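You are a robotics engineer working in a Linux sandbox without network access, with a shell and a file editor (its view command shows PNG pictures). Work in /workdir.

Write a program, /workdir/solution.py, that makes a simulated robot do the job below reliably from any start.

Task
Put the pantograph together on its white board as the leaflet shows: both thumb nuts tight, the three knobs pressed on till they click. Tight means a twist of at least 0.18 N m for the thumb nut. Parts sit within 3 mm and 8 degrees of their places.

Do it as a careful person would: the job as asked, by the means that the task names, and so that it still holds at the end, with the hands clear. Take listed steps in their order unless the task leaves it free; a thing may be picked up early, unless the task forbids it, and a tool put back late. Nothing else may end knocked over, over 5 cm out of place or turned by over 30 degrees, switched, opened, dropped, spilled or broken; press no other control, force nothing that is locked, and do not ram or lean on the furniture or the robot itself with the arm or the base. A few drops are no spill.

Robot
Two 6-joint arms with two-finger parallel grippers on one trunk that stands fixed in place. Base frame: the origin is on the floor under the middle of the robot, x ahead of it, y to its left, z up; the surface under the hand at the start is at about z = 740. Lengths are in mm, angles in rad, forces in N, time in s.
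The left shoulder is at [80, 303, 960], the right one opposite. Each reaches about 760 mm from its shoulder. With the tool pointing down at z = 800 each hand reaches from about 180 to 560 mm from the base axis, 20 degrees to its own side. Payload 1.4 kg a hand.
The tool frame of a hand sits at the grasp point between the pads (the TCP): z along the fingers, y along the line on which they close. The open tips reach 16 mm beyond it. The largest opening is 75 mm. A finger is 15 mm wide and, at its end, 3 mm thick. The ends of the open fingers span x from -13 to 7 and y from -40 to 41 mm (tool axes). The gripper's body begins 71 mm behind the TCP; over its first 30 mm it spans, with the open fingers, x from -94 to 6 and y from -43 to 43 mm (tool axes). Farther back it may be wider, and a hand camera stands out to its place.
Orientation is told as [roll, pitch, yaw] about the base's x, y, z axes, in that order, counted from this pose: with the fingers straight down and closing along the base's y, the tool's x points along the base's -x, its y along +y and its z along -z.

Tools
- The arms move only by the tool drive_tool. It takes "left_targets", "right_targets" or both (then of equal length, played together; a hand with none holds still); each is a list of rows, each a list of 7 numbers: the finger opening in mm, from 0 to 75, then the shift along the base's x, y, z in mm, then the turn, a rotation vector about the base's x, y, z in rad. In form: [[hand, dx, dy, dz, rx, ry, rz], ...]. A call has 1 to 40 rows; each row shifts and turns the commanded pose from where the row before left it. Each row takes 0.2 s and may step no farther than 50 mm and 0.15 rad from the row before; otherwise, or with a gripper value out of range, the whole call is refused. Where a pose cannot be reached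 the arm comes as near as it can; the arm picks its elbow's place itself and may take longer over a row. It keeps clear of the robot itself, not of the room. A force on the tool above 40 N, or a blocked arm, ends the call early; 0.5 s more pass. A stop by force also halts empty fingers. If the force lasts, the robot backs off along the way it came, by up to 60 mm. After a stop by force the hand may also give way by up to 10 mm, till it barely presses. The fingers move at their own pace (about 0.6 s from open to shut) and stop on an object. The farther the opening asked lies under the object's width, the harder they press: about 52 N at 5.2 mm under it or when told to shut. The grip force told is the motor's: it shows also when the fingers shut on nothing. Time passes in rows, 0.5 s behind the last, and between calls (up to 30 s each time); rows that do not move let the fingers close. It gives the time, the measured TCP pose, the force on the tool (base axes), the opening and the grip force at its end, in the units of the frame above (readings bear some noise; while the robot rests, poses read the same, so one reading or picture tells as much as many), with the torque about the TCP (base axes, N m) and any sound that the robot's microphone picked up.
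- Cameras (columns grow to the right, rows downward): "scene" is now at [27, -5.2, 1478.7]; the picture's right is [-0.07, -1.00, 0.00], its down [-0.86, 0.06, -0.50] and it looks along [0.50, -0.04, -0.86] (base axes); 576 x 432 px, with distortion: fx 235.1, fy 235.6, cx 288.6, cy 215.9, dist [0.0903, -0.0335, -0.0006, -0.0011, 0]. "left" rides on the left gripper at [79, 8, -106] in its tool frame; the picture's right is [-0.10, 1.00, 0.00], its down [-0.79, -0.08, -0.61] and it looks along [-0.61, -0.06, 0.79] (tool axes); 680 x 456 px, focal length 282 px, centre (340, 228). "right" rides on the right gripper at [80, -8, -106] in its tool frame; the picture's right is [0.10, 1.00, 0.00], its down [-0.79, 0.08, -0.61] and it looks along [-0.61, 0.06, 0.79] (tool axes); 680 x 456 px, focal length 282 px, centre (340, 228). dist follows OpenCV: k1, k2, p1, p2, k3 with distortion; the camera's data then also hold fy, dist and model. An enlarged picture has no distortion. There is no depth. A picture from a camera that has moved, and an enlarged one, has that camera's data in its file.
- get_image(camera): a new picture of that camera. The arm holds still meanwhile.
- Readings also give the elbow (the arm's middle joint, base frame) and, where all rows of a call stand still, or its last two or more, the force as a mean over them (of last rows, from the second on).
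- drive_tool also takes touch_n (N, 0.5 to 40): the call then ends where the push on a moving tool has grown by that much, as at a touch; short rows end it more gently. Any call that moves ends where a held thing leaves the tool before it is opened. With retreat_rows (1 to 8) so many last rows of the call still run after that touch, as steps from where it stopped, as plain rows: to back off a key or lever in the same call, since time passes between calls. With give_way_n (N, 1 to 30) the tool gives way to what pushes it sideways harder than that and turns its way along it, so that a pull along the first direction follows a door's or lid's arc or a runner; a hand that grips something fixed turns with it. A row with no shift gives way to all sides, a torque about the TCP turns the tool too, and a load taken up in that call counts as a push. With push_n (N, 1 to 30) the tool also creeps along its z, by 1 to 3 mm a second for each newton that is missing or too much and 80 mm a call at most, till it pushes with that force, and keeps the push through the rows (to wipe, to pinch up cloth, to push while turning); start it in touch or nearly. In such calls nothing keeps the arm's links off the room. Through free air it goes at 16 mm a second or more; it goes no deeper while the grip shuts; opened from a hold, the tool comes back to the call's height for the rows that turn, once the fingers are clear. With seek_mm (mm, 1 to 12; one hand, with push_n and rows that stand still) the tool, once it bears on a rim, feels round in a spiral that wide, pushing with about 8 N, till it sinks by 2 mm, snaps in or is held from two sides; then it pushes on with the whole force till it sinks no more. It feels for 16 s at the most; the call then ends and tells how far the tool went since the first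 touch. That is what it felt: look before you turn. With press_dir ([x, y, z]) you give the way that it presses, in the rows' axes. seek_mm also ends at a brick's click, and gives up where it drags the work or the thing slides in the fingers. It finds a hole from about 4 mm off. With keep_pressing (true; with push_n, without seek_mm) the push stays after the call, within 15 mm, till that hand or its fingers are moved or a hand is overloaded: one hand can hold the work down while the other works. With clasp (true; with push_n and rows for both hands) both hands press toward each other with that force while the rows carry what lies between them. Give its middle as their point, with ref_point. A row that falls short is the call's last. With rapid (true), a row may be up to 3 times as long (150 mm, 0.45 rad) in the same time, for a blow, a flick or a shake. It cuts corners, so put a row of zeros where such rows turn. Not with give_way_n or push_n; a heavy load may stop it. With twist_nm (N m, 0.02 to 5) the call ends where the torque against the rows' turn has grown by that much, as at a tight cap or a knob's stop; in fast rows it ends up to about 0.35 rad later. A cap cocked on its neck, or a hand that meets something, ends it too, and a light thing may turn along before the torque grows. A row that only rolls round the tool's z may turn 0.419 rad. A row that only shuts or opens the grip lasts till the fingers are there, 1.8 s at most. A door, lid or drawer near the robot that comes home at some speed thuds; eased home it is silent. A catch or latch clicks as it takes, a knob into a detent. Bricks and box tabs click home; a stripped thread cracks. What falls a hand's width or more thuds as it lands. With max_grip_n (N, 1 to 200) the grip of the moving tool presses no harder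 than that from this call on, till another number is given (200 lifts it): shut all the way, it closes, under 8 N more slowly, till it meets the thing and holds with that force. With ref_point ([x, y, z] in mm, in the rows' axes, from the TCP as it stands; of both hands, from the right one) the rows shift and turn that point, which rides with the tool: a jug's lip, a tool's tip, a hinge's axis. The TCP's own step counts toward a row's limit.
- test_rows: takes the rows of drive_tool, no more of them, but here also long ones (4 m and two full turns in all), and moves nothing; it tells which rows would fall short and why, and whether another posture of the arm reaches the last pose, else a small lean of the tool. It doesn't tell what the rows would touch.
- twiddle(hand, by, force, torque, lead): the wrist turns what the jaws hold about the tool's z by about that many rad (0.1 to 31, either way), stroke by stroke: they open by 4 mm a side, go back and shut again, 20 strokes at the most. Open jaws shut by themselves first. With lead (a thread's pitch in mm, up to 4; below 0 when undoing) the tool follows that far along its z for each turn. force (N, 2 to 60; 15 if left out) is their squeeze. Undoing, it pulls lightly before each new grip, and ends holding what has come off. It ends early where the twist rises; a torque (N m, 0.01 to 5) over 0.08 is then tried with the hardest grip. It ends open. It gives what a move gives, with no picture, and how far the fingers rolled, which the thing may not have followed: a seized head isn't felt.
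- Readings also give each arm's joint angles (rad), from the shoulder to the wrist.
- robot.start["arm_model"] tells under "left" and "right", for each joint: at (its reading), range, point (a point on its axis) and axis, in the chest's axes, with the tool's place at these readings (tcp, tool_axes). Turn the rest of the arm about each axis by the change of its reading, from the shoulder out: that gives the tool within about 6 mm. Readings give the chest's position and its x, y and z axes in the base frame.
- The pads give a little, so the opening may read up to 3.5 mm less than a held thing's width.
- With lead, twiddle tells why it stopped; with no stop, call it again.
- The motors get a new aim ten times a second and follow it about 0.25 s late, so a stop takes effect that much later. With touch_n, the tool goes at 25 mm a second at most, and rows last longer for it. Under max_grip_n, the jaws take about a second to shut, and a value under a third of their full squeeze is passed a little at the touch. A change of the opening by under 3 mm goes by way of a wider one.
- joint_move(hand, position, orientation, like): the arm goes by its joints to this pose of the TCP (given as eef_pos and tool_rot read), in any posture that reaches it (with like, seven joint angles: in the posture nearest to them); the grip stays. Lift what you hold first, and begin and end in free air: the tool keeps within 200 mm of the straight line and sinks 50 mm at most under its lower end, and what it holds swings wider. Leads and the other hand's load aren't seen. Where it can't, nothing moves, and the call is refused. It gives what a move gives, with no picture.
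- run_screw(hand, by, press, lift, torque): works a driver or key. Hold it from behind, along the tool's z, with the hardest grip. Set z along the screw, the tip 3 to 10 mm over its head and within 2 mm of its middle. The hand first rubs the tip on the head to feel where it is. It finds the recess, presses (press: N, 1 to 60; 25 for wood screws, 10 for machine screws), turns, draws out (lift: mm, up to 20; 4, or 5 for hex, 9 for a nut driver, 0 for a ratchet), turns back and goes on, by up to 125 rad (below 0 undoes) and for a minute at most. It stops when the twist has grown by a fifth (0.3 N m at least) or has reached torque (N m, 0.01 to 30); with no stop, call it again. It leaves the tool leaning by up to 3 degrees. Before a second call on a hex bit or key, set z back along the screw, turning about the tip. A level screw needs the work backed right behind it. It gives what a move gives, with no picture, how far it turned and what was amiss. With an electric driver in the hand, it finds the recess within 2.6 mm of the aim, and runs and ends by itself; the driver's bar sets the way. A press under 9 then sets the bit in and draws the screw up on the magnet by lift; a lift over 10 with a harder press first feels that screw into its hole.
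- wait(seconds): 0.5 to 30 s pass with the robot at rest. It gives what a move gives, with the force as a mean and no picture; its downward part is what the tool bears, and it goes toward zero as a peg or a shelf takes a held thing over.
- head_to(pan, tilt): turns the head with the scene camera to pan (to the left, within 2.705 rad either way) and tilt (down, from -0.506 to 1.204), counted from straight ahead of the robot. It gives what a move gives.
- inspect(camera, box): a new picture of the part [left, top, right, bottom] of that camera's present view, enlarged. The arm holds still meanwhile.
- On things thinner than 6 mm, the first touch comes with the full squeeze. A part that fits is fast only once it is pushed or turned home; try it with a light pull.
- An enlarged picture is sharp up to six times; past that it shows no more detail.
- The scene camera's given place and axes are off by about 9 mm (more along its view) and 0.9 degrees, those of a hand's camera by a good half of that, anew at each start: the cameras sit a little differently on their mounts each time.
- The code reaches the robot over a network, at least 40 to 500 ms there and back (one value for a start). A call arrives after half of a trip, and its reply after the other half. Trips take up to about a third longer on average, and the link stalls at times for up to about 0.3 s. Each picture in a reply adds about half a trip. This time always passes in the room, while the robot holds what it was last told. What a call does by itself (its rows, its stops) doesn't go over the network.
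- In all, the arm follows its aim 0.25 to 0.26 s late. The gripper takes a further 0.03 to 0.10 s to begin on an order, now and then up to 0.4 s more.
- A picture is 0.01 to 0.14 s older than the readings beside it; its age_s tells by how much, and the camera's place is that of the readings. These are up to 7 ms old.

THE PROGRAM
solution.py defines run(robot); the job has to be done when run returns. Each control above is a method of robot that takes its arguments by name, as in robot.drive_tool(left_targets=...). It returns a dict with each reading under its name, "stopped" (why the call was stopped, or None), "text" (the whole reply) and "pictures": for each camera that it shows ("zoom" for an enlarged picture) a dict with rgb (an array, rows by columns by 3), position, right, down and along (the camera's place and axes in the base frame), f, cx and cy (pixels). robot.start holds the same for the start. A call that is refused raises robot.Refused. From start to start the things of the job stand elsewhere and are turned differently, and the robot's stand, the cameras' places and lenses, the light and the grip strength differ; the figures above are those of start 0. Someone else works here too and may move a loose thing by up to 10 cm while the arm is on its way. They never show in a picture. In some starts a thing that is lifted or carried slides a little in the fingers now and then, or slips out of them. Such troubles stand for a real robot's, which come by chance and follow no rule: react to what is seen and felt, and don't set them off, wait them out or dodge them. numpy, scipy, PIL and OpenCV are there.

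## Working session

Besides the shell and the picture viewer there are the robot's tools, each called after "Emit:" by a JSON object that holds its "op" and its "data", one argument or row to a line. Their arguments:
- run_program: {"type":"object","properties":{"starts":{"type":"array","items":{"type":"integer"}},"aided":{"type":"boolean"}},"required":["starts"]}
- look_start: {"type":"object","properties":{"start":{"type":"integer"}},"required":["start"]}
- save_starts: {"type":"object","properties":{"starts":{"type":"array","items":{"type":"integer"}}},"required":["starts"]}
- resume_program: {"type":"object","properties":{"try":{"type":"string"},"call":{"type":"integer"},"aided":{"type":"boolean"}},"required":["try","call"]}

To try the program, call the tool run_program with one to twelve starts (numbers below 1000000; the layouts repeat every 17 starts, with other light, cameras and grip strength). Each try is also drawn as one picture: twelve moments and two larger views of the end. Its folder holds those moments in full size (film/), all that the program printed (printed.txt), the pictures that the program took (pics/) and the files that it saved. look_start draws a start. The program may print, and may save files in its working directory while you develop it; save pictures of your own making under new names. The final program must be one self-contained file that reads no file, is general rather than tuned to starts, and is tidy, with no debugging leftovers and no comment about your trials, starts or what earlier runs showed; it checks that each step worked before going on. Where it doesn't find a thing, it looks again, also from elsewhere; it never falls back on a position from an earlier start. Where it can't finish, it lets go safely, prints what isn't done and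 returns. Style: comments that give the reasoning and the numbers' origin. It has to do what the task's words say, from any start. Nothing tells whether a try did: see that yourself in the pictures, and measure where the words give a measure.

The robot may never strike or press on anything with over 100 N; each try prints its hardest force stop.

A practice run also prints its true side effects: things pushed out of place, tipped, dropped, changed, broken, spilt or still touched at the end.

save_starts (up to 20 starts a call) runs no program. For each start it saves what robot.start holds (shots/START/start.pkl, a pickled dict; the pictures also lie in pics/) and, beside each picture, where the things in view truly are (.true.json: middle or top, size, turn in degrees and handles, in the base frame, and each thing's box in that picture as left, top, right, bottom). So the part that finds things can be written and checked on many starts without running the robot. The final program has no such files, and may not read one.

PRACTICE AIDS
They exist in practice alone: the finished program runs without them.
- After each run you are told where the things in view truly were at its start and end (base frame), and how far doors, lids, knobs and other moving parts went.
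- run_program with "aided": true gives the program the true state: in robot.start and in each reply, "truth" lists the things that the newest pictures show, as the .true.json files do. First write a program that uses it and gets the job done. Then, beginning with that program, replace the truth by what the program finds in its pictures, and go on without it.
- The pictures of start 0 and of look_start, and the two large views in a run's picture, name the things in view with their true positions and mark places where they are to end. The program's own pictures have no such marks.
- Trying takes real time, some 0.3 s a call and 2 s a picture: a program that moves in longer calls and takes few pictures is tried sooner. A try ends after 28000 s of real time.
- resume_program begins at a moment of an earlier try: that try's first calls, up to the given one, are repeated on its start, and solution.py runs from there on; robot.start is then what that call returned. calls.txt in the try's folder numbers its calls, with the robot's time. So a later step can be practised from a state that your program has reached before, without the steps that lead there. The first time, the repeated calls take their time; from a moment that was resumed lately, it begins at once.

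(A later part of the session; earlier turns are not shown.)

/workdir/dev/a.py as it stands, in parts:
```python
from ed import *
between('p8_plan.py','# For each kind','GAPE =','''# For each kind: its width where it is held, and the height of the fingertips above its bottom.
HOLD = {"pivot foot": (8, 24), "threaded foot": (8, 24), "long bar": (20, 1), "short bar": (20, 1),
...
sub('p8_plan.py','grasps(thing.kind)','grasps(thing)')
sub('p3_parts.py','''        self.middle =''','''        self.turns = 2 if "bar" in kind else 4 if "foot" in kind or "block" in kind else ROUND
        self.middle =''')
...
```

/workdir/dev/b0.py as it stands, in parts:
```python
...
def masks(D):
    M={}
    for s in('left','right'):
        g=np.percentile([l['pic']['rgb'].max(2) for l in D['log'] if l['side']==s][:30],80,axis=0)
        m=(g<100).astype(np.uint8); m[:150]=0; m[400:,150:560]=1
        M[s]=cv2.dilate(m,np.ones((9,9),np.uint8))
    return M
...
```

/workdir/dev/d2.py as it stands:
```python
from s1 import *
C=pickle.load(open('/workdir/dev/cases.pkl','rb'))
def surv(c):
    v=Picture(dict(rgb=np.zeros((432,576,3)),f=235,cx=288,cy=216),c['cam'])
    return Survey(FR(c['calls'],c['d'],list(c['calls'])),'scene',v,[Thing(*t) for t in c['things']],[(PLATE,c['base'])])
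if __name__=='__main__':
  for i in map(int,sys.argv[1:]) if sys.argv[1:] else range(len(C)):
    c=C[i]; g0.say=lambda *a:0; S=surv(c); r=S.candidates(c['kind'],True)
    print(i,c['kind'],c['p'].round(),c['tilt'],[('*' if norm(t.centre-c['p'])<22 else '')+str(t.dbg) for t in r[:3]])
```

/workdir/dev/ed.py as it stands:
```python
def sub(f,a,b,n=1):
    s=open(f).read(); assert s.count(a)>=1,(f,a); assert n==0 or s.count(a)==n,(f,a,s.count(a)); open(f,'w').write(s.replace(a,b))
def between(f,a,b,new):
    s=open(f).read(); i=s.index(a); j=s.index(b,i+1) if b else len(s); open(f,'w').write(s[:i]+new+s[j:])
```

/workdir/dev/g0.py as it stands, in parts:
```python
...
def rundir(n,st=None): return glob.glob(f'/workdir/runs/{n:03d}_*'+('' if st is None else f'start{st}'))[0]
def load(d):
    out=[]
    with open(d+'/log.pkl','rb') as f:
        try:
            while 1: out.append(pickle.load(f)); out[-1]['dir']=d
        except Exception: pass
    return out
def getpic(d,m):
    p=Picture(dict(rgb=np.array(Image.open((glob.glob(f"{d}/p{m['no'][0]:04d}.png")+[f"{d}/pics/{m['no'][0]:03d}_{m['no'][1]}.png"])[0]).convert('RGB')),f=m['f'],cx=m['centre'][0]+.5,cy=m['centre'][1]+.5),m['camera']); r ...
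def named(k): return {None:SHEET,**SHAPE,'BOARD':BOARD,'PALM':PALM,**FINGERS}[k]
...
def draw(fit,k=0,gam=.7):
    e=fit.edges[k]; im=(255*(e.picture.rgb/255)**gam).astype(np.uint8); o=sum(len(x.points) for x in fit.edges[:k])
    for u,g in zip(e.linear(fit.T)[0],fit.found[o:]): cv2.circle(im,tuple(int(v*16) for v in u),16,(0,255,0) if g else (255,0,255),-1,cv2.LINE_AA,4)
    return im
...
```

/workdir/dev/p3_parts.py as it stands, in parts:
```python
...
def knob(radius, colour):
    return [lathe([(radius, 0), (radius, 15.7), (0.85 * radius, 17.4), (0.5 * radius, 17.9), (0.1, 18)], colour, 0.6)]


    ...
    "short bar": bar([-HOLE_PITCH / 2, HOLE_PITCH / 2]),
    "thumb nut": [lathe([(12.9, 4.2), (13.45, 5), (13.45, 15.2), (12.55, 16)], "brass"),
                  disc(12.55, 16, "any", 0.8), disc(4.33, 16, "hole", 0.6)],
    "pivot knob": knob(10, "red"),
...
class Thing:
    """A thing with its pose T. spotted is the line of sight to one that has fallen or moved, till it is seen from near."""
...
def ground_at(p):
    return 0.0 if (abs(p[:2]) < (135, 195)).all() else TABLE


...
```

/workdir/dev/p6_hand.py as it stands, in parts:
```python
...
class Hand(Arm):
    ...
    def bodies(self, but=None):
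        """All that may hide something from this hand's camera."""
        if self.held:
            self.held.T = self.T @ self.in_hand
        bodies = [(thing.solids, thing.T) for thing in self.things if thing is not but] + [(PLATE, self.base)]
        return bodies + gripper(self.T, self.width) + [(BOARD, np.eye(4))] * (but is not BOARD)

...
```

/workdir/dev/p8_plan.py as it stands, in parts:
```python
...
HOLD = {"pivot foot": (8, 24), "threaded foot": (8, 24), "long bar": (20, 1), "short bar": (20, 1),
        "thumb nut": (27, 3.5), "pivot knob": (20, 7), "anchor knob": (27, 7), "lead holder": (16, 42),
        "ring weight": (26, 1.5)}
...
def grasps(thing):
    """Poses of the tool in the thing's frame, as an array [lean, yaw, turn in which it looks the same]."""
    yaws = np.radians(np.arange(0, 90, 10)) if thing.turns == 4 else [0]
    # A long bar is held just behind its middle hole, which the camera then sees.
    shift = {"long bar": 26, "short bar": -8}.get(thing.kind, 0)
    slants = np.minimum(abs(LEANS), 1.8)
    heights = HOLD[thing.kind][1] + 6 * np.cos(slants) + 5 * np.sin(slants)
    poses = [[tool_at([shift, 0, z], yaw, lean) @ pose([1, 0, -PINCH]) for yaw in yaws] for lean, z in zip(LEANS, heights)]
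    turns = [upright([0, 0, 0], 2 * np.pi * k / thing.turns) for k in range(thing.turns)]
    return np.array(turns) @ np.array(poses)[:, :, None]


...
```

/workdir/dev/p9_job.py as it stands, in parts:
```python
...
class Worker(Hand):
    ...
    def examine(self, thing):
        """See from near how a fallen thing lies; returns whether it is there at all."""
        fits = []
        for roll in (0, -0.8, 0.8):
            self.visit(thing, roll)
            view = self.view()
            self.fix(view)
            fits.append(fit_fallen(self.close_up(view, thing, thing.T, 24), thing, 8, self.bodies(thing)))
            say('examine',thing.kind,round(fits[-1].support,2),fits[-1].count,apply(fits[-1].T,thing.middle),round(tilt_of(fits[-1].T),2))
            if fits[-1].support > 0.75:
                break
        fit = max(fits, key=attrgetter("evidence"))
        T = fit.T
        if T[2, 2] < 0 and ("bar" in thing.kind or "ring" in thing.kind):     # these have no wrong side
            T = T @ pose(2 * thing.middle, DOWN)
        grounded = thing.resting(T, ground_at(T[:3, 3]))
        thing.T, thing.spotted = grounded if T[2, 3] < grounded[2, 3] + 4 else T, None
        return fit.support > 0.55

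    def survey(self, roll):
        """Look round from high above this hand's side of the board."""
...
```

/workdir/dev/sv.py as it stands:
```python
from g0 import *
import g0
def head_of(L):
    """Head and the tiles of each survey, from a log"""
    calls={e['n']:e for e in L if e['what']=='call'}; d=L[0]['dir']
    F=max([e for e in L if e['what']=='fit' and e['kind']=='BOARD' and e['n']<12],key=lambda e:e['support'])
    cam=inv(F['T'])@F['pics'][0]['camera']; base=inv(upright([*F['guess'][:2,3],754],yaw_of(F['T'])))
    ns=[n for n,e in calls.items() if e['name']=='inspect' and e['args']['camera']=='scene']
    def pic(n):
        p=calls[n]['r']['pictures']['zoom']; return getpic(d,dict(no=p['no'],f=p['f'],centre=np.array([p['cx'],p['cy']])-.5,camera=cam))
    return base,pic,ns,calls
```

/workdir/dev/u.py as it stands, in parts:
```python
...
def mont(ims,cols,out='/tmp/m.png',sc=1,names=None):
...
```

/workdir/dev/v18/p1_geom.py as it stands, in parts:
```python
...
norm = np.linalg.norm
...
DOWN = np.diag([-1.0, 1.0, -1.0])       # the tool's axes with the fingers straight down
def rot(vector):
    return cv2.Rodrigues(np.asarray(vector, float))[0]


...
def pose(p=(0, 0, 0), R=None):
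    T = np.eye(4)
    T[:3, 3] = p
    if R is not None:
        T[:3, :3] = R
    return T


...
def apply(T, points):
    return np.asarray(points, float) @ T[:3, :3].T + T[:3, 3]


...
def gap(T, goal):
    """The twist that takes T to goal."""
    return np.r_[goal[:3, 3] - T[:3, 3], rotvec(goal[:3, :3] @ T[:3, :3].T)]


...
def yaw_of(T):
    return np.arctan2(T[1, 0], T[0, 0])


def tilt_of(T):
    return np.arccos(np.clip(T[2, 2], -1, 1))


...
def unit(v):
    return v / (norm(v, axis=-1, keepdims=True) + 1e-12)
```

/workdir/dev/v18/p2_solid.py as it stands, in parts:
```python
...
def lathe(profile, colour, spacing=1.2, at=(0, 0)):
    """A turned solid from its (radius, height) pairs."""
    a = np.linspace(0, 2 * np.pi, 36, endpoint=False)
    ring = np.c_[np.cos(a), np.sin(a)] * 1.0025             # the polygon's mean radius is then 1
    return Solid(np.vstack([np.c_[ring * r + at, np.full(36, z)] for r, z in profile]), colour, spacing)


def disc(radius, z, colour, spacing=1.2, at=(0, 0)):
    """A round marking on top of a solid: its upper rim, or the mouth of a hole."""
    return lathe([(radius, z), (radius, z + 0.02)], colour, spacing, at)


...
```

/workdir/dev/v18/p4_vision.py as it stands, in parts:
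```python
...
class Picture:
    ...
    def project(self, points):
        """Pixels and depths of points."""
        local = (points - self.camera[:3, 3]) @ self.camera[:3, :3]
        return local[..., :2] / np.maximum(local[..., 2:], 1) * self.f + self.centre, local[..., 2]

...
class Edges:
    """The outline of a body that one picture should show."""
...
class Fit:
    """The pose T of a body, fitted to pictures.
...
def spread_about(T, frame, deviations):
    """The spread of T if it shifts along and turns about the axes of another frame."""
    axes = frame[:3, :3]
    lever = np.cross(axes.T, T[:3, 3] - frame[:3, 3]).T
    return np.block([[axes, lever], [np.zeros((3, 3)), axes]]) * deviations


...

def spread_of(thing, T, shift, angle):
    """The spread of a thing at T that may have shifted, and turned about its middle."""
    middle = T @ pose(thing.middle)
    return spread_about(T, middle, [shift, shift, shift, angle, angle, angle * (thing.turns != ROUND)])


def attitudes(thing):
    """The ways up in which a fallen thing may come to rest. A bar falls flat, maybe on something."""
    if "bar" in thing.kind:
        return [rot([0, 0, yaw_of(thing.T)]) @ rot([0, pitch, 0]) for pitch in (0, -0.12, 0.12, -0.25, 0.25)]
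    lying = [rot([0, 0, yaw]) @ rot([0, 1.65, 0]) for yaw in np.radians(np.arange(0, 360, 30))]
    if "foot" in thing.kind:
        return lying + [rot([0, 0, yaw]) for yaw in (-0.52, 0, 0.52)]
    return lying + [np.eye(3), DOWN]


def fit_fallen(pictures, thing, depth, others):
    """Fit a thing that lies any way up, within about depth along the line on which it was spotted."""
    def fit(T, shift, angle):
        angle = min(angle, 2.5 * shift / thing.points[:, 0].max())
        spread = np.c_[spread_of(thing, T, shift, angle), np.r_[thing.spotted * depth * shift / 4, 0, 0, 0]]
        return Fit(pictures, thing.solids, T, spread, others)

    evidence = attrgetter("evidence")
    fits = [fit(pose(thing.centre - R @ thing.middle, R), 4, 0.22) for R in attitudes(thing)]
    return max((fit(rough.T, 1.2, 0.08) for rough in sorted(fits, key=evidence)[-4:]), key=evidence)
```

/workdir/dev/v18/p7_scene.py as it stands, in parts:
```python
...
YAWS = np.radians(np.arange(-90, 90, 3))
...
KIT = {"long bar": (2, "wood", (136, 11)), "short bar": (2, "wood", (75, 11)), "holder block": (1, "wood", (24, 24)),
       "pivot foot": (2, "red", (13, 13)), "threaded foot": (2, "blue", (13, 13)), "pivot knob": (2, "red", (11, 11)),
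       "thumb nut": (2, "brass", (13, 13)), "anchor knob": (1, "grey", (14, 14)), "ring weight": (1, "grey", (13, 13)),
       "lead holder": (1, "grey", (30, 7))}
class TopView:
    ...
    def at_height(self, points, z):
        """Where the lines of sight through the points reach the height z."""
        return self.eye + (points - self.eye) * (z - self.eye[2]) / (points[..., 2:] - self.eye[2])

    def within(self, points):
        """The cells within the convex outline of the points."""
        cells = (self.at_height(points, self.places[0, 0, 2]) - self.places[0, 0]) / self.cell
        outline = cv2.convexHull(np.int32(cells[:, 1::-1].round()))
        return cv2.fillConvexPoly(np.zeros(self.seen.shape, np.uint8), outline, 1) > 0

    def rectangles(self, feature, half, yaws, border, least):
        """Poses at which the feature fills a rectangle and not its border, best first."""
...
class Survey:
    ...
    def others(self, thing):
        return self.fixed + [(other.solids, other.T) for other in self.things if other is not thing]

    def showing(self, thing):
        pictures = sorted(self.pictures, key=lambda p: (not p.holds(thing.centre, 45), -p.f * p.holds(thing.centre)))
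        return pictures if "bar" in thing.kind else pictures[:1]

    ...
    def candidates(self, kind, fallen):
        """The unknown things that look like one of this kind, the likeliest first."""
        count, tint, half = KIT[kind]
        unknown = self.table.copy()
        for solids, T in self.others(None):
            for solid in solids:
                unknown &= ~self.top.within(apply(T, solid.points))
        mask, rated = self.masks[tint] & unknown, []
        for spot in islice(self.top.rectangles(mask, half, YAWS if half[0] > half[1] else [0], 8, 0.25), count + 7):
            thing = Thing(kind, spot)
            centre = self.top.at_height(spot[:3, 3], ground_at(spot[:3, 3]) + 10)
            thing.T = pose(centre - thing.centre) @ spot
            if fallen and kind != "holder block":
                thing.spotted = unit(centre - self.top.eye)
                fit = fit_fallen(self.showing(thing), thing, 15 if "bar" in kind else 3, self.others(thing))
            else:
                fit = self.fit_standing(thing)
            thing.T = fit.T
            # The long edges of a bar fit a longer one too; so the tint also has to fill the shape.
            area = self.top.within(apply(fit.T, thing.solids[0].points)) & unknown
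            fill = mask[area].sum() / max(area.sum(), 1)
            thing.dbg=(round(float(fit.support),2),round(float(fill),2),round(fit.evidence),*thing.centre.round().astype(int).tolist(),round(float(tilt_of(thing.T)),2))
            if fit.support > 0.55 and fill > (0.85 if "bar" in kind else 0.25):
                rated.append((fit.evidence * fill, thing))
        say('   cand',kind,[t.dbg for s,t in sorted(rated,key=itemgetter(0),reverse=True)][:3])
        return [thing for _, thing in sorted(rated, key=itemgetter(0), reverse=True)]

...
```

```bash
cd /workdir/dev; grep -n -B7 "TROUBLE" ../runs/019_start28/log.txt | grep -v "confirm\|align\|seat\|aside" | sed 's/  */ /g' | cut -c1-190 | tail -42
```

```text
516-[888 1505s] st [-1.2 -0.2 15.5] [-0.6 21.1 -3.6 0.9 7.4 7.6] 22
517-[889 1506s] st [-0.4 1.1 4.6] [ 0.4 23.8 -2. -15.3 9.5 2.4] 22
518-[890 1507s] st [ 1. -1.1 4.4] [-0.5 28.9 -6.6 -6.2 3.9 -7.8] 22
519-[891 1508s] st [ 0.7 -1.3 4.6] [ 0. 33.3 -6.5 6.9 -2.8 -8.2] 22
520-[891 1508s] at grasp [ 0.7 -1.3 4.6] [-20.4 -8.5 -0. ]
521:[891 1508s] TROUBLE the fingers stopped 5 mm too high at the anchor knob
--
529-[914 1566s] sight anchor knob 0.62 388 [-4.1 -7. 10.8] -0.02
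530-[917 1570s] sight anchor knob 0.63 284 [-2.3 0.2 -3.2] 0.04
531-[918 1572s] st [-0.2 -0.5 19.5] [ 1.9 12.7 -0.6 -6.9 -5.2 -8.3] 12
532-[919 1574s] st [2.3 0.1 8.6] [ 1.8 16.8 -0. -1.9 -5.3 -6.4] 13
533-[920 1575s] st [-0.8 -0.2 3.1] [ 3.2 13.2 -0.1 -4.4 -4. 4.8] 13
534-[921 1576s] st [-1.8 -0.2 0.2] [ 2.9 13.8 -1.3 -10. -4.1 4.6] 13
535-[921 1576s] at grasp [-1.8 -0.2 0.2] [ 8.7 18.9 -1.2]
536:[923 1579s] TROUBLE the fingers closed to 0.0 mm on the anchor knob
--
545-[951 1645s] sight anchor knob 0.85 392 [-1. -2.1 0.4] 0.02
546-[952 1647s] st [ 0.2 -1.1 16.9] [-1.7 18.8 1.4 -6. -9.4 5.3] 22
547-[953 1648s] st [ 0.1 -0.3 5.7] [ 0.5 19.6 1.7 -5.5 -2.1 -6.2] 22
548-[954 1649s] st [-0.9 -0.3 5.2] [ -0.4 24.9 2.1 -12.2 -1. 7.3] 22
549-[955 1650s] st [0.3 0.4 4.7] [ 1.4 30.5 1.3 -17.3 7.6 5.8] 22
550-[956 1651s] st [ 1. -3.7 4.6] [-0.6 31.9 -1.7 4.7 -6.4 7.3] 22
551-[956 1651s] at grasp [ 1. -3.7 4.6] [-44.8 13.8 -1.6]
552:[956 1651s] TROUBLE the fingers stopped 5 mm too high at the anchor knob
--
604-[1051 1815s] st [-1. -1.3 9.8] [ 2.5 10.2 0.7 -9.7 -4.5 -2.1] 15
605-[1052 1816s] st [0.4 0.2 4.9] [ 0.1 14.2 1.7 -11.4 -8.9 3.9] 15
606-[1053 1817s] st [1.6 0.3 2.8] [ 1.9 16.8 0.2 -4.8 -7.2 4.1] 15
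607-[1054 1818s] st [-0.6 -0. -1. ] [ 2.2 13.8 0.4 -4.6 -4.1 4.9] 15
608-[1054 1818s] at grasp [-0.6 -0. -1. ] [10.9 6.7 0.5]
609-[1058 1826s] DROP pivot knob [ 98.8 -36.7 86.6]
610-[1059 1827s] SOUND drive_tool thud
611:[1059 1827s] TROUBLE test drop
--
620-[1084 1874s] sight pivot knob 0.58 259 [-0.1 -1.5 -0.7] -0.13
621-[1085 1878s] st [-0.3 -0.5 23.3] [-1.5 22.3 -6.3 2.4 -5.4 -4.8] 20
622-[1086 1879s] st [ 0.9 0.6 11.6] [ 0.1 22.6 -5.7 -3.9 3.5 -1. ] 20
623-[1087 1880s] st [ 1. -0.5 7.1] [-0.4 28.7 -4.5 -6. -6.5 5.9] 20
624-[1088 1881s] st [ 0.7 -0.7 6.9] [ -1.3 29.9 5.2 -14.6 -6.5 6.7] 20
625-[1089 1882s] st [1.3 0.1 6.7] [ 0.9 36. 5.5 -14.3 -6.5 6.8] 20
626-[1089 1882s] at grasp [1.3 0.1 6.7] [-15.1 24.7 0.4]
627:[1089 1882s] TROUBLE the fingers stopped 7 mm too high at the pivot knob
```

```bash
cd /workdir/dev; ./lg 19 28 830 1000 "  st \|confirm\|align\|seat\|aside\|stroke\|NOT IN\|STATE\|check" | cut -c1-170 | head -40; grep -m3 "anchor knob" ../runs/019_start28/log.txt | cut -c1-200; grep "forget" ../runs/019_start*/log.txt | cut -c10-100
cat > t.py <<'E'
from sv import *
es=[]
def best(L,n,kind): return max([e for e in L if e['what']=='fit' and e['n']==n and e['kind']==kind],key=lambda e:e['count']*(2*e['support']-1))
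C=pickle.load(open('cases.pkl','rb'))
for i in (5,20,9,10,1,16): es+=C[i]['ex']
L=load(rundir(19,28))
es+=[e for e in L if e['what']=='fit' and e['kind']=='anchor knob' and e['by']=='sight'][:2]
ims=[]
for e in es:
    p=getpic(e['dir'],e['pics'][1]); ims.append(cv2.getRectSubPix(p.rgb,(280,280),tuple(p.project(apply(e['T'],[0,0,9]))[0])))
mont(ims,4,sc=1.1,names=[e['dir'][-2:]+':'+str(e['n']) for e in es])
E
python3 t.py
```

```text
[834] st [-0.4 -0.5 3.1] [ 4.1 12.1 5.4 -2.7 -5.6 -7.6] 18
[835] st [-1.3 -0.4 -0.5] [ 1.9 13.2 4.3 -6.1 -6.5 -10.1] 18
[837] STOP stopped in row 3 (right hand): the torque grew by the amount asked; the commanded pose is now the measured one
[841] twist [-3. 21. 37. 43. 54.] [ -1.1 -7.4 -20.4 25.1 -4.2 -70.6]
[853] PLAN anchor knob (anchor) right [ 73.9 -391.1 -5.2] [-88. 155.6 29. ] 16.0 (1.4, 0.5, 0) [0.5 0.5] [ 2.3 -0. ] [ 0.9 -0.2]
[856] sight anchor knob 0.95 388 [-0.6 -4.3 -1.4] 0.15
[859] sight anchor knob 0.04 396 [ 0.2 -6.9 -0.8] 0.0
[859] TROUBLE the anchor knob is not where it was
[875] cand anchor knob [(0.85, 0.78, 134, -8, -373, -12, 2.06), (0.72, 0.61, 83, 72, 297, -7, 0.95), (0.62, 0.79, 45, -36, 362, -2, 1.09)]
[879] examine anchor knob 0.78 388 [ -9.5 -368.1 -10.1] 3.13
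[879] PLAN anchor knob (anchor) left [ -9.5 -368.1 -5. ] [105. 169. 13.5] 16.0 (5.6, -2.34, 0) [ 0.8 -0.8] [ 1.1 -0.1] [1.6 1.2]
[884] sight anchor knob 0.87 402 [-0.7 -5.3 1.6] 0.2
[887] sight anchor knob 0.84 392 [ 1.1 -0.9 1.3] 0.01
[888] st [-1.2 -0.2 15.5] [-0.6 21.1 -3.6 0.9 7.4 7.6] 22
[889] st [-0.4 1.1 4.6] [ 0.4 23.8 -2. -15.3 9.5 2.4] 22
[890] st [ 1. -1.1 4.4] [-0.5 28.9 -6.6 -6.2 3.9 -7.8] 22
[891] st [ 0.7 -1.3 4.6] [ 0. 33.3 -6.5 6.9 -2.8 -8.2] 22
[891] at grasp [ 0.7 -1.3 4.6] [-20.4 -8.5 -0. ]
[891] TROUBLE the fingers stopped 5 mm too high at the anchor knob
[907] cand anchor knob [(0.88, 0.75, 146, -9, -372, -12, 3.13), (0.66, 0.69, 64, 30, 464, -5, 0.98), (0.58, 0.79, 33, -35, 361, -2, 1.09)]
[911] examine anchor knob 0.8 388 [ -13.1 -369.4 3.5] 0.5
[911] PLAN anchor knob (anchor) right [ -13.1 -369.4 0.4] [ 6. -160. 0.] 16.0 (1.8, -0.38, 0) [ 0.1 -0.4] [ 2.3 -0.3] [1. 0.3]
[914] sight anchor knob 0.62 388 [-4.1 -7. 10.8] -0.02
[917] sight anchor knob 0.63 284 [-2.3 0.2 -3.2] 0.04
[918] st [-0.2 -0.5 19.5] [ 1.9 12.7 -0.6 -6.9 -5.2 -8.3] 12
[919] st [2.3 0.1 8.6] [ 1.8 16.8 -0. -1.9 -5.3 -6.4] 13
[920] st [-0.8 -0.2 3.1] [ 3.2 13.2 -0.1 -4.4 -4. 4.8] 13
[921] st [-1.8 -0.2 0.2] [ 2.9 13.8 -1.3 -10. -4.1 4.6] 13
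[921] at grasp [-1.8 -0.2 0.2] [ 8.7 18.9 -1.2]
[923] TROUBLE the fingers closed to 0.0 mm on the anchor knob
[939] cand anchor knob [(0.85, 0.75, 136, -8, -372, -14, 3.13), (0.69, 0.65, 75, 31, 466, -7, 0.97), (0.64, 0.75, 55, -36, 362, -1, 1.1)]
[943] examine anchor knob 0.81 388 [ -9.8 -368. -9.8] 3.13
[943] PLAN anchor knob (anchor) left [ -9.8 -368. -5. ] [105. 169. 13.5] 16.0 (5.7, -2.34, 0) [ 0.8 -0.8] [ 1.1 -0.1] [1.6 1.2]
[948] sight anchor knob 0.85 402 [ 0.7 -5. 1.6] -0.07
[951] sight anchor knob 0.85 392 [-1. -2.1 0.4] 0.02
[952] st [ 0.2 -1.1 16.9] [-1.7 18.8 1.4 -6. -9.4 5.3] 22
[953] st [ 0.1 -0.3 5.7] [ 0.5 19.6 1.7 -5.5 -2.1 -6.2] 22
[954] st [-0.9 -0.3 5.2] [ -0.4 24.9 2.1 -12.2 -1. 7.3] 22
[955] st [0.3 0.4 4.7] [ 1.4 30.5 1.3 -17.3 7.6 5.8] 22
[956] st [ 1. -3.7 4.6] [-0.6 31.9 -1.7 4.7 -6.4 7.3] 22
[13 10s]    cand anchor knob [(0.9, 0.8, 156, 74, -391, -5, 0.0)]
[853 1422s] PLAN anchor knob (anchor) right [  73.9 -391.1   -5.2] [-88.  155.6  29. ] 16.0 (1.4, 0.5, 0) [0.5 0.5] [ 2.3 -0. ] [ 0.9 -0.2]
[856 1430s] sight anchor knob 0.95 388 [-0.6 -4.3 -1.4] 0.15
19_start32/log.txt:[91 199s] forget threaded foot [ 151.8 -346.    -4. ]
19_start32/log.txt:[111 256s] forget threaded foot [ 162.  -358.8   -4.7]
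19_start32/log.txt:[134 318s] forget threaded foot [ 161.7 -358.7   -4.4]
19_start32/log.txt:[165 395s] forget threaded foot [ 160.3 -358.    -2.6]
19_start32/log.txt:[185 452s] forget threaded foot [ 160.1 -357.9   -2.4]
19_start32/log.txt:[205 507s] forget threaded foot [ 159.7 -357.5   -1.8]
```

View /tmp/m.png

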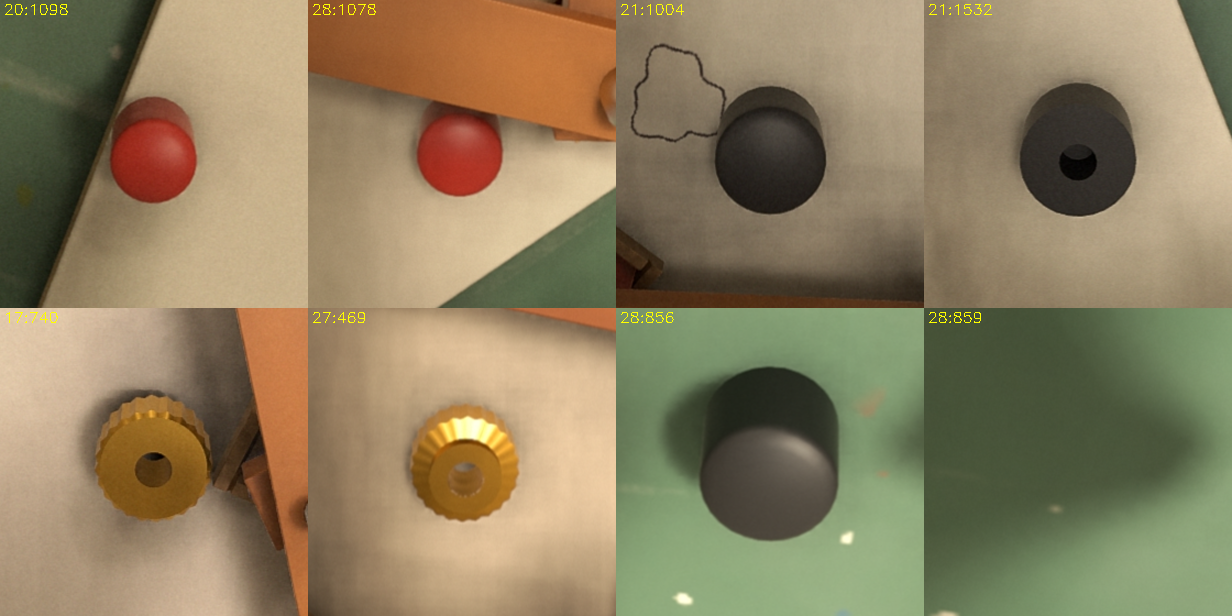

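```bash
cd /workdir/dev; python3 - <<'E'
from ed import *
sub('p3_parts.py','''    return [lathe([(radius, 0), (radius, 15.7), (0.85 * radius, 17.4), (0.5 * radius, 17.9), (0.1, 18)], colour, 0.6)]
''','''    return [lathe([(radius, 0), (radius, 15.7), (0.85 * radius, 17.4), (0.5 * radius, 17.9), (0.1, 18)], colour, 0.6),
            disc(4.4, -0.02, "any", 0.6)]
''')
sub('p3_parts.py','''    "thumb nut": [lathe([(12.9, 4.2), (13.45, 5), (13.45, 15.2), (12.55, 16)], "brass"),
                  disc(12.55, 16, "any", 0.8), disc(4.33, 16, "hole", 0.6)],''','''    "thumb nut": [lathe([(8.7, 0), (12.9, 4.2), (13.45, 5), (13.45, 15.2), (12.55, 16)], "brass"),
                  disc(12.55, 16, "any", 0.8), disc(4.33, 16, "hole", 0.6),
                  disc(8.7, -0.02, "any", 0.8), disc(4.33, -0.02, "any", 0.6)],''')
sub('p2_solid.py','A round marking on top of a solid: its upper rim, or the mouth of a hole.','A round marking on an end of a solid: its rim, or the mouth of a hole.')
between('p4_vision.py','def spread_of(',None,'''def attitudes(thing):
    """The ways up in which a fallen thing may come to rest. A bar falls flat, maybe with one end on something."""
    if "bar" in thing.kind:
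        return [rot([0, 0, yaw_of(thing.T)]) @ rot([0, pitch, 0]) for pitch in (0, -0.12, 0.12, -0.25, 0.25)]
    yaws = [rot([0, 0, yaw]) for yaw in np.radians(np.arange(0, 360, 30))]
    if "foot" in thing.kind:    # it lies on a side of its cube, or on an edge and the tip of its pin
        return yaws[:3] + [R @ rot([0, tilt, 0]) for R in yaws for tilt in (np.pi / 2, 1.85)]
    return [np.eye(3), DOWN] + [R @ rot([0, np.pi / 2, 0]) for R in yaws]


def fit_fallen(pictures, thing, depth, others):
    """Fit a thing that lies any way up on the line on which it was spotted, whose height is sure to depth.

    A knob looks much the same however it is tilted. So a thing is taken to rest on the ground,
    unless it fits clearly better when it is free to lean on something.
    """
    def fit(T, size, free):
        tilt = min(0.22, 10 / thing.points[:, 0].max())
        deviations = np.array([4, 4, depth, *[tilt if free else 0.01] * 2, tilt])
        along = np.r_[thing.spotted * free * (15 if "bar" in thing.kind else 6), 0, 0, 0]
        return Fit(pictures, thing.solids, T, size * np.c_[spread_about(T, pose(apply(T, thing.middle)), deviations), along], others)

    def best(free):
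        rough = sorted((fit(T, 1, free) for T in guesses), key=attrgetter("evidence"))
        return max((fit(found.T, 0.35, free) for found in rough[-4:]), key=attrgetter("evidence"))

    guesses = [pose(thing.centre - R @ thing.middle, R) for R in attitudes(thing)]
    guesses = [pose(thing.spotted / thing.spotted[2] * gap(T, thing.resting(T, ground_at(thing.centre)))[2]) @ T for T in guesses]
    resting = best(False)
    if resting.support > 0.85:
        return resting
    leaning = best(True)
    return leaning if leaning.evidence > resting.evidence + 0.2 * resting.count else resting


''')
sub('p7_scene.py','fit_fallen(self.showing(thing), thing, 15 if "bar" in kind else 3, self.others(thing))','fit_fallen(self.showing(thing), thing, 1, self.others(thing))')
sub('p7_scene.py','8, 0.25), count + 7):','8, 0.25), 25 if fallen else 9):')
sub('p7_scene.py','''        count, tint, half = KIT[kind]
''','''        _, tint, half = KIT[kind]
''')
sub('p9_job.py','thing, 8, self.bodies(thing)))','thing, 2.5, self.bodies(thing)))')
sub('p9_job.py','return fit.support > 0.55\n\n    def survey','return fit.evidence > 50\n\n    def survey')
sub('p8_plan.py','''    heights = HOLD[thing.kind][1] + 6 * np.cos(slants) + 5 * np.sin(slants)
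''','''    heights = HOLD[thing.kind][1] + 6 * np.cos(slants) + (8 if "foot" in thing.kind else 5) * np.sin(slants)
''')
E
cat > d3.py <<'E'
"""re-run every examine of a run against the truth"""
from sv import *
g0.say=lambda *a:0
for d in sorted(glob.glob(f'/workdir/runs/0{sys.argv[1]}*'))[int(sys.argv[2])::2]:
    L=load(d); base,pic,ns,calls=head_of(L); eye=pic(ns[0]).camera[:3,3]; seen=Counter(); ph=[]
    ex=[x for x in L if x['what']=='fit' and x['by']=='fit' and len(x['pics'])==2]
    for n in sorted({x['n'] for x in ex}):
        e=[x for x in ex if x['n']==n][0]; th=Thing(e['kind'],e['guess']); th.spotted=unit(th.centre-eye)
        tr=[t for k in (n-1,n) for t in calls[k]['r'].get('truth') or [] if t['name']==e['kind'] and norm(apply(base,t['centre'])-th.centre)<35]
        key=(e['kind'],tuple(np.round(np.array(tr[0]['centre'])/20)) if tr else None); seen[key]+=1
        if seen[key]>(3 if tr else 12): continue
        F=fit_fallen([getpic(d,m) for m in e['pics']],th,2.5,[(named(k),T) for k,T in e['others'] if k is not None])
        if not tr: ph.append(round(F.evidence)); continue
        print(d[-2:],n,e['kind'],tr[0].get('tilt',0),'->',round(np.degrees(tilt_of(F.T))),round(F.support,2),round(F.evidence),apply(F.T,(th.points.min(0)+th.points.max(0))/2)-apply(base,tr[0]['centre']),flush=True)
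    if ph: print(d[-2:],'phantoms',ph)
E
(python3 d3.py 19 0 > /tmp/a.txt 2>&1 & python3 d3.py 19 1 > /tmp/b.txt 2>&1; wait); cat /tmp/a.txt /tmp/b.txt | sed 's/  */ /g'
```

```text
17 152 pivot foot 0 -> 0 0.87 322 [-1.4 4.3 -1.9]
17 740 thumb nut 0 -> 0 0.81 292 [-2.1 4.7 0.9]
17 1122 lead holder 90 -> 91 0.66 148 [ 2.8 4.4 -10.8]
17 1125 lead holder 90 -> 90 0.74 196 [-1.5 4.6 -1.4]
17 1128 lead holder 90 -> 90 0.59 86 [-1.4 3.6 -1.4]
17 phantoms [-118, -84, -49, -60, -64, -126, 67, 4, 0, 5, 0, 0]
21 229 threaded foot 0 -> 0 0.95 408 [-6.5 10.2 -1.5]
21 440 long bar 0 -> 1 0.88 300 [-6.3 10.9 -2.9]
21 513 thumb nut 0 -> 0 0.83 336 [-4.9 11.3 -0.6]
21 533 thumb nut 0 -> 0 0.83 328 [-5.3 11.1 0.2]
21 553 thumb nut 0 -> 0 0.81 308 [-5.3 11. 0.2]
21 1004 anchor knob 0 -> 0 0.97 364 [-6.8 9.1 -2.3]
21 1280 anchor knob 180 -> 180 0.97 454 [-6.6 9.8 -1.7]
21 1495 anchor knob 180 -> 180 0.98 458 [-6.5 10.2 -1.7]
21 1532 anchor knob 180 -> 180 1.0 476 [-5.8 9.9 -2.2]
25 229 threaded foot 90 -> 90 0.9 362 [-5.7 8.9 -0.3]
25 260 threaded foot 90 -> 90 0.88 346 [-5.7 9. -0.4]
25 270 threaded foot 90 -> 90 0.88 330 [-5.6 8.3 1.1]
28 83 pivot foot 90 -> 90 0.89 326 [-0.1 4.9 -0.1]
28 356 long bar 0 -> 0 0.89 325 [-2.8 5.9 -0.3]
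28 879 anchor knob 0 -> 0 0.78 216 [ 2. 5.8 -2.5]
28 911 anchor knob 0 -> 0 0.8 236 [ 1.9 6. -2.4]
28 943 anchor knob 0 -> 0 0.82 252 [ 1.8 5.9 -2.5]
28 1078 pivot knob 0 -> 0 0.97 231 [-0.2 4.3 -4.5]
28 1108 pivot knob 0 -> 0 0.96 224 [ 0. 4.3 -4.9]
31 165 threaded foot 0 -> 0 0.85 316 [ -0.2 -15.3 -0.6]
31 339 short bar 0 -> 1 0.98 366 [ -2.5 -14.9 1.6]
31 459 long bar 180 -> 0 0.77 250 [ -3.7 -15.2 1. ]
31 925 pivot knob 0 -> 0 0.99 308 [ 0. -14.2 -2.9]
20 207 threaded foot 90 -> 92 0.84 284 [ 19. -15. -2.]
20 238 threaded foot 90 -> 91 0.85 292 [ 18.8 -15.1 -1.9]
20 269 threaded foot 90 -> 92 0.85 294 [ 19.2 -15. -2.5]
20 549 short bar 0 -> 1 0.93 296 [ 18.2 -15.3 0. ]
20 1098 pivot knob 0 -> 0 0.96 286 [ 20.1 -14.4 -4.6]
20 1121 pivot knob 0 -> 0 0.95 284 [ 20.1 -14.5 -4.3]
20 1157 pivot knob 0 -> 0 0.91 260 [ 20. -14.5 -4.2]
20 1491 pivot knob 180 -> 180 0.93 346 [ 19. -15. -2.7]
20 1781 pivot knob 180 -> 180 0.95 366 [ 19.1 -15.1 -2.6]
24 163 pivot foot 0 -> 1 0.96 406 [ 17.6 -15. -0.4]
24 489 long bar 10 -> 7 0.94 400 [ 20.1 -15.6 -4.5]
24 phantoms [-10, 3, 12, 18, 6, 0, 20, 0, -100, -40, -90, 12]
27 174 threaded foot 0 -> 0 0.95 408 [-11.6 4.7 -0.6]
27 469 thumb nut 180 -> 179 0.74 192 [-12.3 5.5 0.1]
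27 520 thumb nut 0 -> 0 0.77 254 [-11.5 4.4 1.2]
27 phantoms [-154, -156, -48, -50, -88, -80, -120, -80, -128, -122, -84, -150]
30 98 pivot foot 90 -> 91 0.94 388 [-3.2 0.6 -0. ]
30 123 pivot foot 90 -> 91 0.94 386 [-3.1 0.7 -0.1]
30 148 pivot foot 90 -> 91 0.94 386 [-3.2 0.6 -0.1]
32 101 pivot foot 90 -> 90 0.78 209 [ 6.6 -20.3 -1.6]
32 124 pivot foot 90 -> 90 0.8 223 [ 6.8 -20.1 -1.1]
32 145 pivot foot 90 -> 90 0.73 178 [ 6.9 -19.9 -1.3]
```

```bash
cd /workdir/dev; python3 - <<'E'
from ed import *
between('p4_vision.py','    def fit(T, size, free):',None,'''    def height(T):
        return apply(T, thing.points)[:, 2].min() - ground_at(thing.centre)

    def fit(T, size, free):
        angle = min(0.22, 10 / thing.points[:, 0].max())
        spread = spread_about(T, pose(apply(T, thing.middle)), [4, 4, depth, *[angle if free else 0.01] * 2, angle])
        along = thing.spotted * free * (15 if "bar" in thing.kind else 6)
        return Fit(pictures, thing.solids, T, size * np.c_[spread, np.r_[along, 0, 0, 0]], others)

    def best(free):
        rough = sorted((fit(T, 1, free) for T in guesses), key=attrgetter("evidence"))
        return max((fit(found.T, 0.35, free) for found in rough[-4:]), key=attrgetter("evidence"))

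    guesses = [pose(thing.centre - R @ thing.middle, R) for R in attitudes(thing)]
    guesses = [pose(-thing.spotted / thing.spotted[2] * height(T)) @ T for T in guesses]
    resting = best(free=False)
    leaning = best(free=True) if resting.support < 0.85 else resting
    return leaning if leaning.evidence > resting.evidence + 0.2 * resting.count and height(leaning.T) > -4 else resting


''')
E
(python3 d2.py 2 13 17 0 1 3 4 5 6 7 8 > /tmp/a.txt 2>&1 & python3 d2.py 9 10 11 12 14 15 16 18 19 20 21 22 23 24 25 26 > /tmp/b.txt 2>&1; wait); cat /tmp/a.txt /tmp/b.txt | sed 's/  */ /g'
```

```text
2 lead holder [-154. -218. -6.] 90 ['(0.73, 0.77, 19, -68, -145, 8, 1.57)']
13 lead holder [-109. -209. -6.] 90 ['(0.63, 0.5, 8, -195, 331, 22, 3.14)']
17 lead holder [ 100. -233. -6.] 90 []
0 pivot foot [ -91. -192. 25.] 0 ['*(0.91, 0.74, 181, -93, -188, 9, 0.0)']
1 thumb nut [ 23. -116. 8.] 0 ['*(0.84, 0.74, 126, 21, -111, 8, 0.0)']
3 threaded foot [ 128. -217. -3.] 90 ['*(0.82, 0.86, 133, 132, -237, -3, 1.57)']
4 short bar [-53. 59. 54.] 0 ['(0.87, 0.87, 214, -35, 44, 55, 0.03)']
5 pivot knob [ 45. -170. 9.] 0 ['(0.96, 0.7, 143, 64, -186, 8, 0.01)']
6 threaded foot [ -31. -171. 25.] 0 ['*(0.85, 0.54, 160, -37, -161, 9, 0.01)']
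7 long bar [18. 3. 34.] 0 ['*(0.9, 0.9, 427, 19, 13, 21, 0.08)']
8 thumb nut [ 254. -279. -6.] 0 ['*(0.84, 0.7, 156, 250, -269, -6, 0.01)']
9 anchor knob [-66. 53. 9.] 0 ['*(0.94, 0.91, 170, -73, 63, 8, 0.01)', '(0.88, 0.86, 94, 25, 53, 14, 1.22)', '(0.79, 0.99, 69, -73, 133, 13, 1.2)']
10 anchor knob [ 44. 151. 9.] 180 ['*(0.92, 0.97, 200, 38, 161, 8, 3.14)', '(0.85, 0.89, 85, 25, 53, 14, 1.21)', '(0.79, 1.0, 71, 64, 21, 13, 1.21)']
11 pivot foot [ -37. -360. 11.] 0 ['(0.97, 0.66, 207, -19, -376, -4, 0.0)']
12 long bar [ -4. 176. 23.] 10 ['(0.87, 0.92, 877, 15, 162, 20, 0.13)', '(0.69, 0.95, 335, 149, 186, 8, 0.12)']
14 threaded foot [-35. -88. 11.] 90 ['*(0.77, 0.63, 116, -26, -82, 11, 1.57)']
15 threaded foot [ 1. -194. 25.] 0 ['*(0.81, 0.59, 139, -10, -190, 10, 0.01)']
16 thumb nut [15. -1. 8.] 180 ['*(0.83, 0.58, 133, 3, 5, 8, 3.14)']
18 pivot foot [ -5. -311. -3.] 90 ['*(0.81, 0.74, 128, -19, -310, -3, 1.57)']
19 long bar [ 19. 163. 4.] 0 ['*(0.97, 0.89, 1055, 16, 169, 5, 0.0)']
20 pivot knob [101. -44. 9.] 0 ['*(0.86, 0.81, 81, 97, -37, 10, 1.57)']
21 pivot foot [ -64. -156. 11.] 90 ['*(0.71, 0.66, 87, -52, -156, 10, 1.57)']
22 threaded foot [ 15. -278. 11.] 0 ['(0.86, 0.78, 165, 15, -294, -4, 0.01)']
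23 short bar [-62. 85. 4.] 0 ['*(1.0, 0.87, 250, -64, 70, 5, 0.0)']
24 long bar [ 19. 335. 2.] 180 ['*(0.61, 0.93, 128, 22, 325, -11, 0.05)']
25 pivot knob [134. -96. 9.] 0 ['(0.91, 0.69, 129, 141, -114, -5, 0.0)']
26 pivot foot [ 202. -322. -3.] 90 ['(0.8, 0.81, 122, 195, -343, -3, 1.58)']
```

```bash
cd /workdir/dev; cat > t.py <<'E'
from d2 import *
ims=[]
for i in (2,13,17):
    c=C[i]; S=surv(c); unknown=S.table.copy()
    for solids, T in S.others(None):
        for solid in solids: unknown &= ~S.top.within(apply(T, solid.points))
    mask=S.masks['grey']&unknown
    sp=list(S.top.rectangles(mask,(30,7),YAWS,8,.25)); k=[k for k,s in enumerate(sp) if norm(s[:2,3]-c['p'][:2])<40]; print(len(sp),k)
    for j in k:
        spot=sp[j]; thing = Thing('lead holder', spot)
        centre = S.top.at_height(spot[:3, 3], ground_at(spot[:3, 3]) + 10)
        thing.T = pose(centre - thing.centre) @ spot; thing.spotted = unit(centre - S.top.eye)
        F=fit_fallen(S.showing(thing), thing, 1, S.others(thing)); print(F.support,F.count,apply(F.T,thing.middle),centre)
        ims.append(cv2.getRectSubPix(draw(F),(120,120),tuple(F.edges[0].picture.project(centre)[0])))
mont(ims,4,sc=3)
E
python3 t.py
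```

```text
20 [6]
0.5 236 [-155.5 -214.    -6. ] [-158.6 -211.4   -4. ]
41 [12, 30]
0.4391304347826087 230 [ -87.5 -227.9   -6.2] [ -92.7 -226.5   -4. ]
0.6060606060606061 132 [ -84.4 -217.     8.2] [ -87.4 -187.3   10. ]
18 [10]
0.4312796208530806 211 [  87.7 -220.8   -6.2] [  86.8 -231.1   -4. ]
```

View /tmp/m.png

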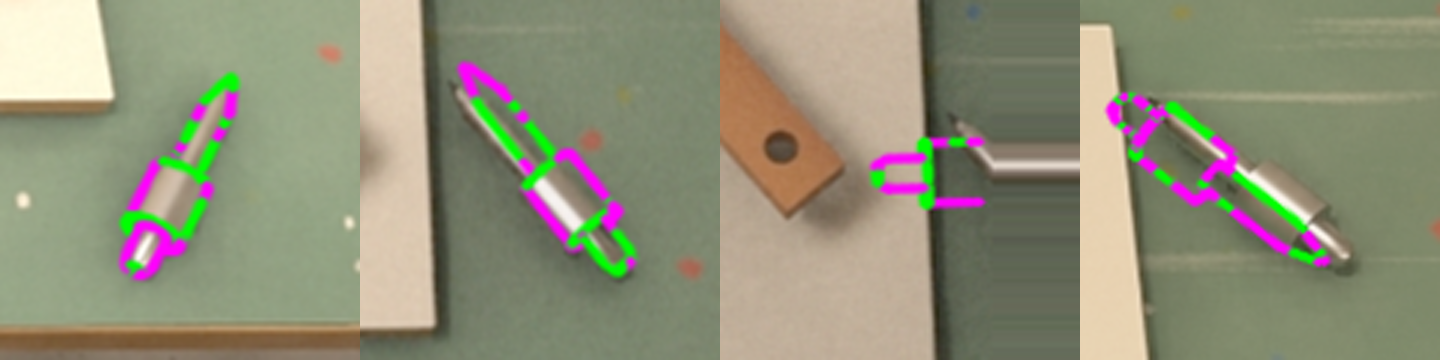

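```bash
cd /workdir/dev; cat > t.py <<'E'
from d2 import *
L=load(rundir(19,17)); base,pic,ns,calls=head_of(L); eye=pic(ns[0]).camera[:3,3]
ex=[[x for x in L if x['what']=='fit' and x['by']=='fit' and x['n']==n][0] for n in (1122,1125,1128,1160,1163,1166,1223,1226,1229)]
SS=[surv(C[i]) for i in (2,13,17)]
for a,b in eval(sys.argv[1]):
    def contrast(inside, outside, steps):
        step = np.log((inside + 12) / (outside + 12)); m=step.mean(-1,keepdims=True)
        return np.where(steps.any(-1), (step * steps).sum(-1), norm(a*m+b*(step-m), axis=-1))
    Edges.contrast=staticmethod(contrast); out=[]
    for S,centre in zip(SS,[(-158.6,-211.4,-4),(-92.7,-226.5,-4),(86.8,-231.1,-4)]):
        th=Thing('lead holder',np.eye(4)); th.T=pose(centre-th.centre); th.spotted=unit(th.centre-S.top.eye)
        F=fit_fallen(S.showing(th), th, 1, S.others(th)); out.append(f'{F.support:.2f}/{np.arctan2(F.T[1,2],F.T[0,2]):.1f}')
    for e in ex:
        th=Thing(e['kind'],e['guess']); th.spotted=unit(th.centre-eye)
        F=fit_fallen([getpic(e['dir'],m) for m in e['pics']],th,2.5,[(named(k),T) for k,T in e['others'] if k is not None])
        out.append(f"{F.support:.2f}:{norm(apply(F.T,[0,0,48])-[-165.3,-206.8,-6]):.0f}({norm(th.centre[:2]-[-154.5,-213.3]):.0f})")
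    print(a,b,*out)
E
(python3 t.py "[(.5,.5),(.5,1.5),(.25,1.5)]" > /tmp/a.txt 2>&1 & python3 t.py "[(.25,1),(.1,1.5),(.15,1)]" > /tmp/b.txt 2>&1; wait); cat /tmp/a.txt /tmp/b.txt
```

```text
0.5 0.5 0.50/2.6 0.63/0.1 0.44/0.8 0.66:12(9) 0.74:2(9) 0.59:1(9) 0.72:2(23) 0.72:2(23) 0.67:0(23) 0.73:1(30) 0.58:0(30) 0.66:1(30)
0.5 1.5 0.55/2.6 0.46/-2.4 0.47/-2.4 0.67:11(9) 0.77:1(9) 0.65:1(9) 0.77:2(23) 0.73:1(23) 0.68:1(23) 0.75:1(30) 0.59:0(30) 0.69:0(30)
0.25 1.5 0.58/2.5 0.53/-2.4 0.51/-2.4 0.66:11(9) 0.76:1(9) 0.64:1(9) 0.53:3(23) 0.72:1(23) 0.48:0(23) 0.56:2(30) 0.57:0(30) 0.43:1(30)
0.25 1 0.52/2.6 0.42/-2.4 0.39/0.9 0.64:12(9) 0.76:1(9) 0.61:2(9) 0.53:3(23) 0.70:1(23) 0.63:2(23) 0.55:2(30) 0.57:0(30) 0.42:1(30)
0.1 1.5 0.53/2.5 0.55/-2.4 0.49/-2.4 0.62:3(9) 0.74:2(9) 0.57:2(9) 0.50:3(23) 0.55:0(23) 0.46:2(23) 0.51:2(30) 0.52:0(30) 0.39:0(30)
0.15 1 0.53/2.5 0.51/-2.4 0.49/-2.4 0.63:11(9) 0.75:2(9) 0.55:2(9) 0.51:6(23) 0.70:1(23) 0.43:1(23) 0.50:2(30) 0.55:0(30) 0.39:1(30)
```

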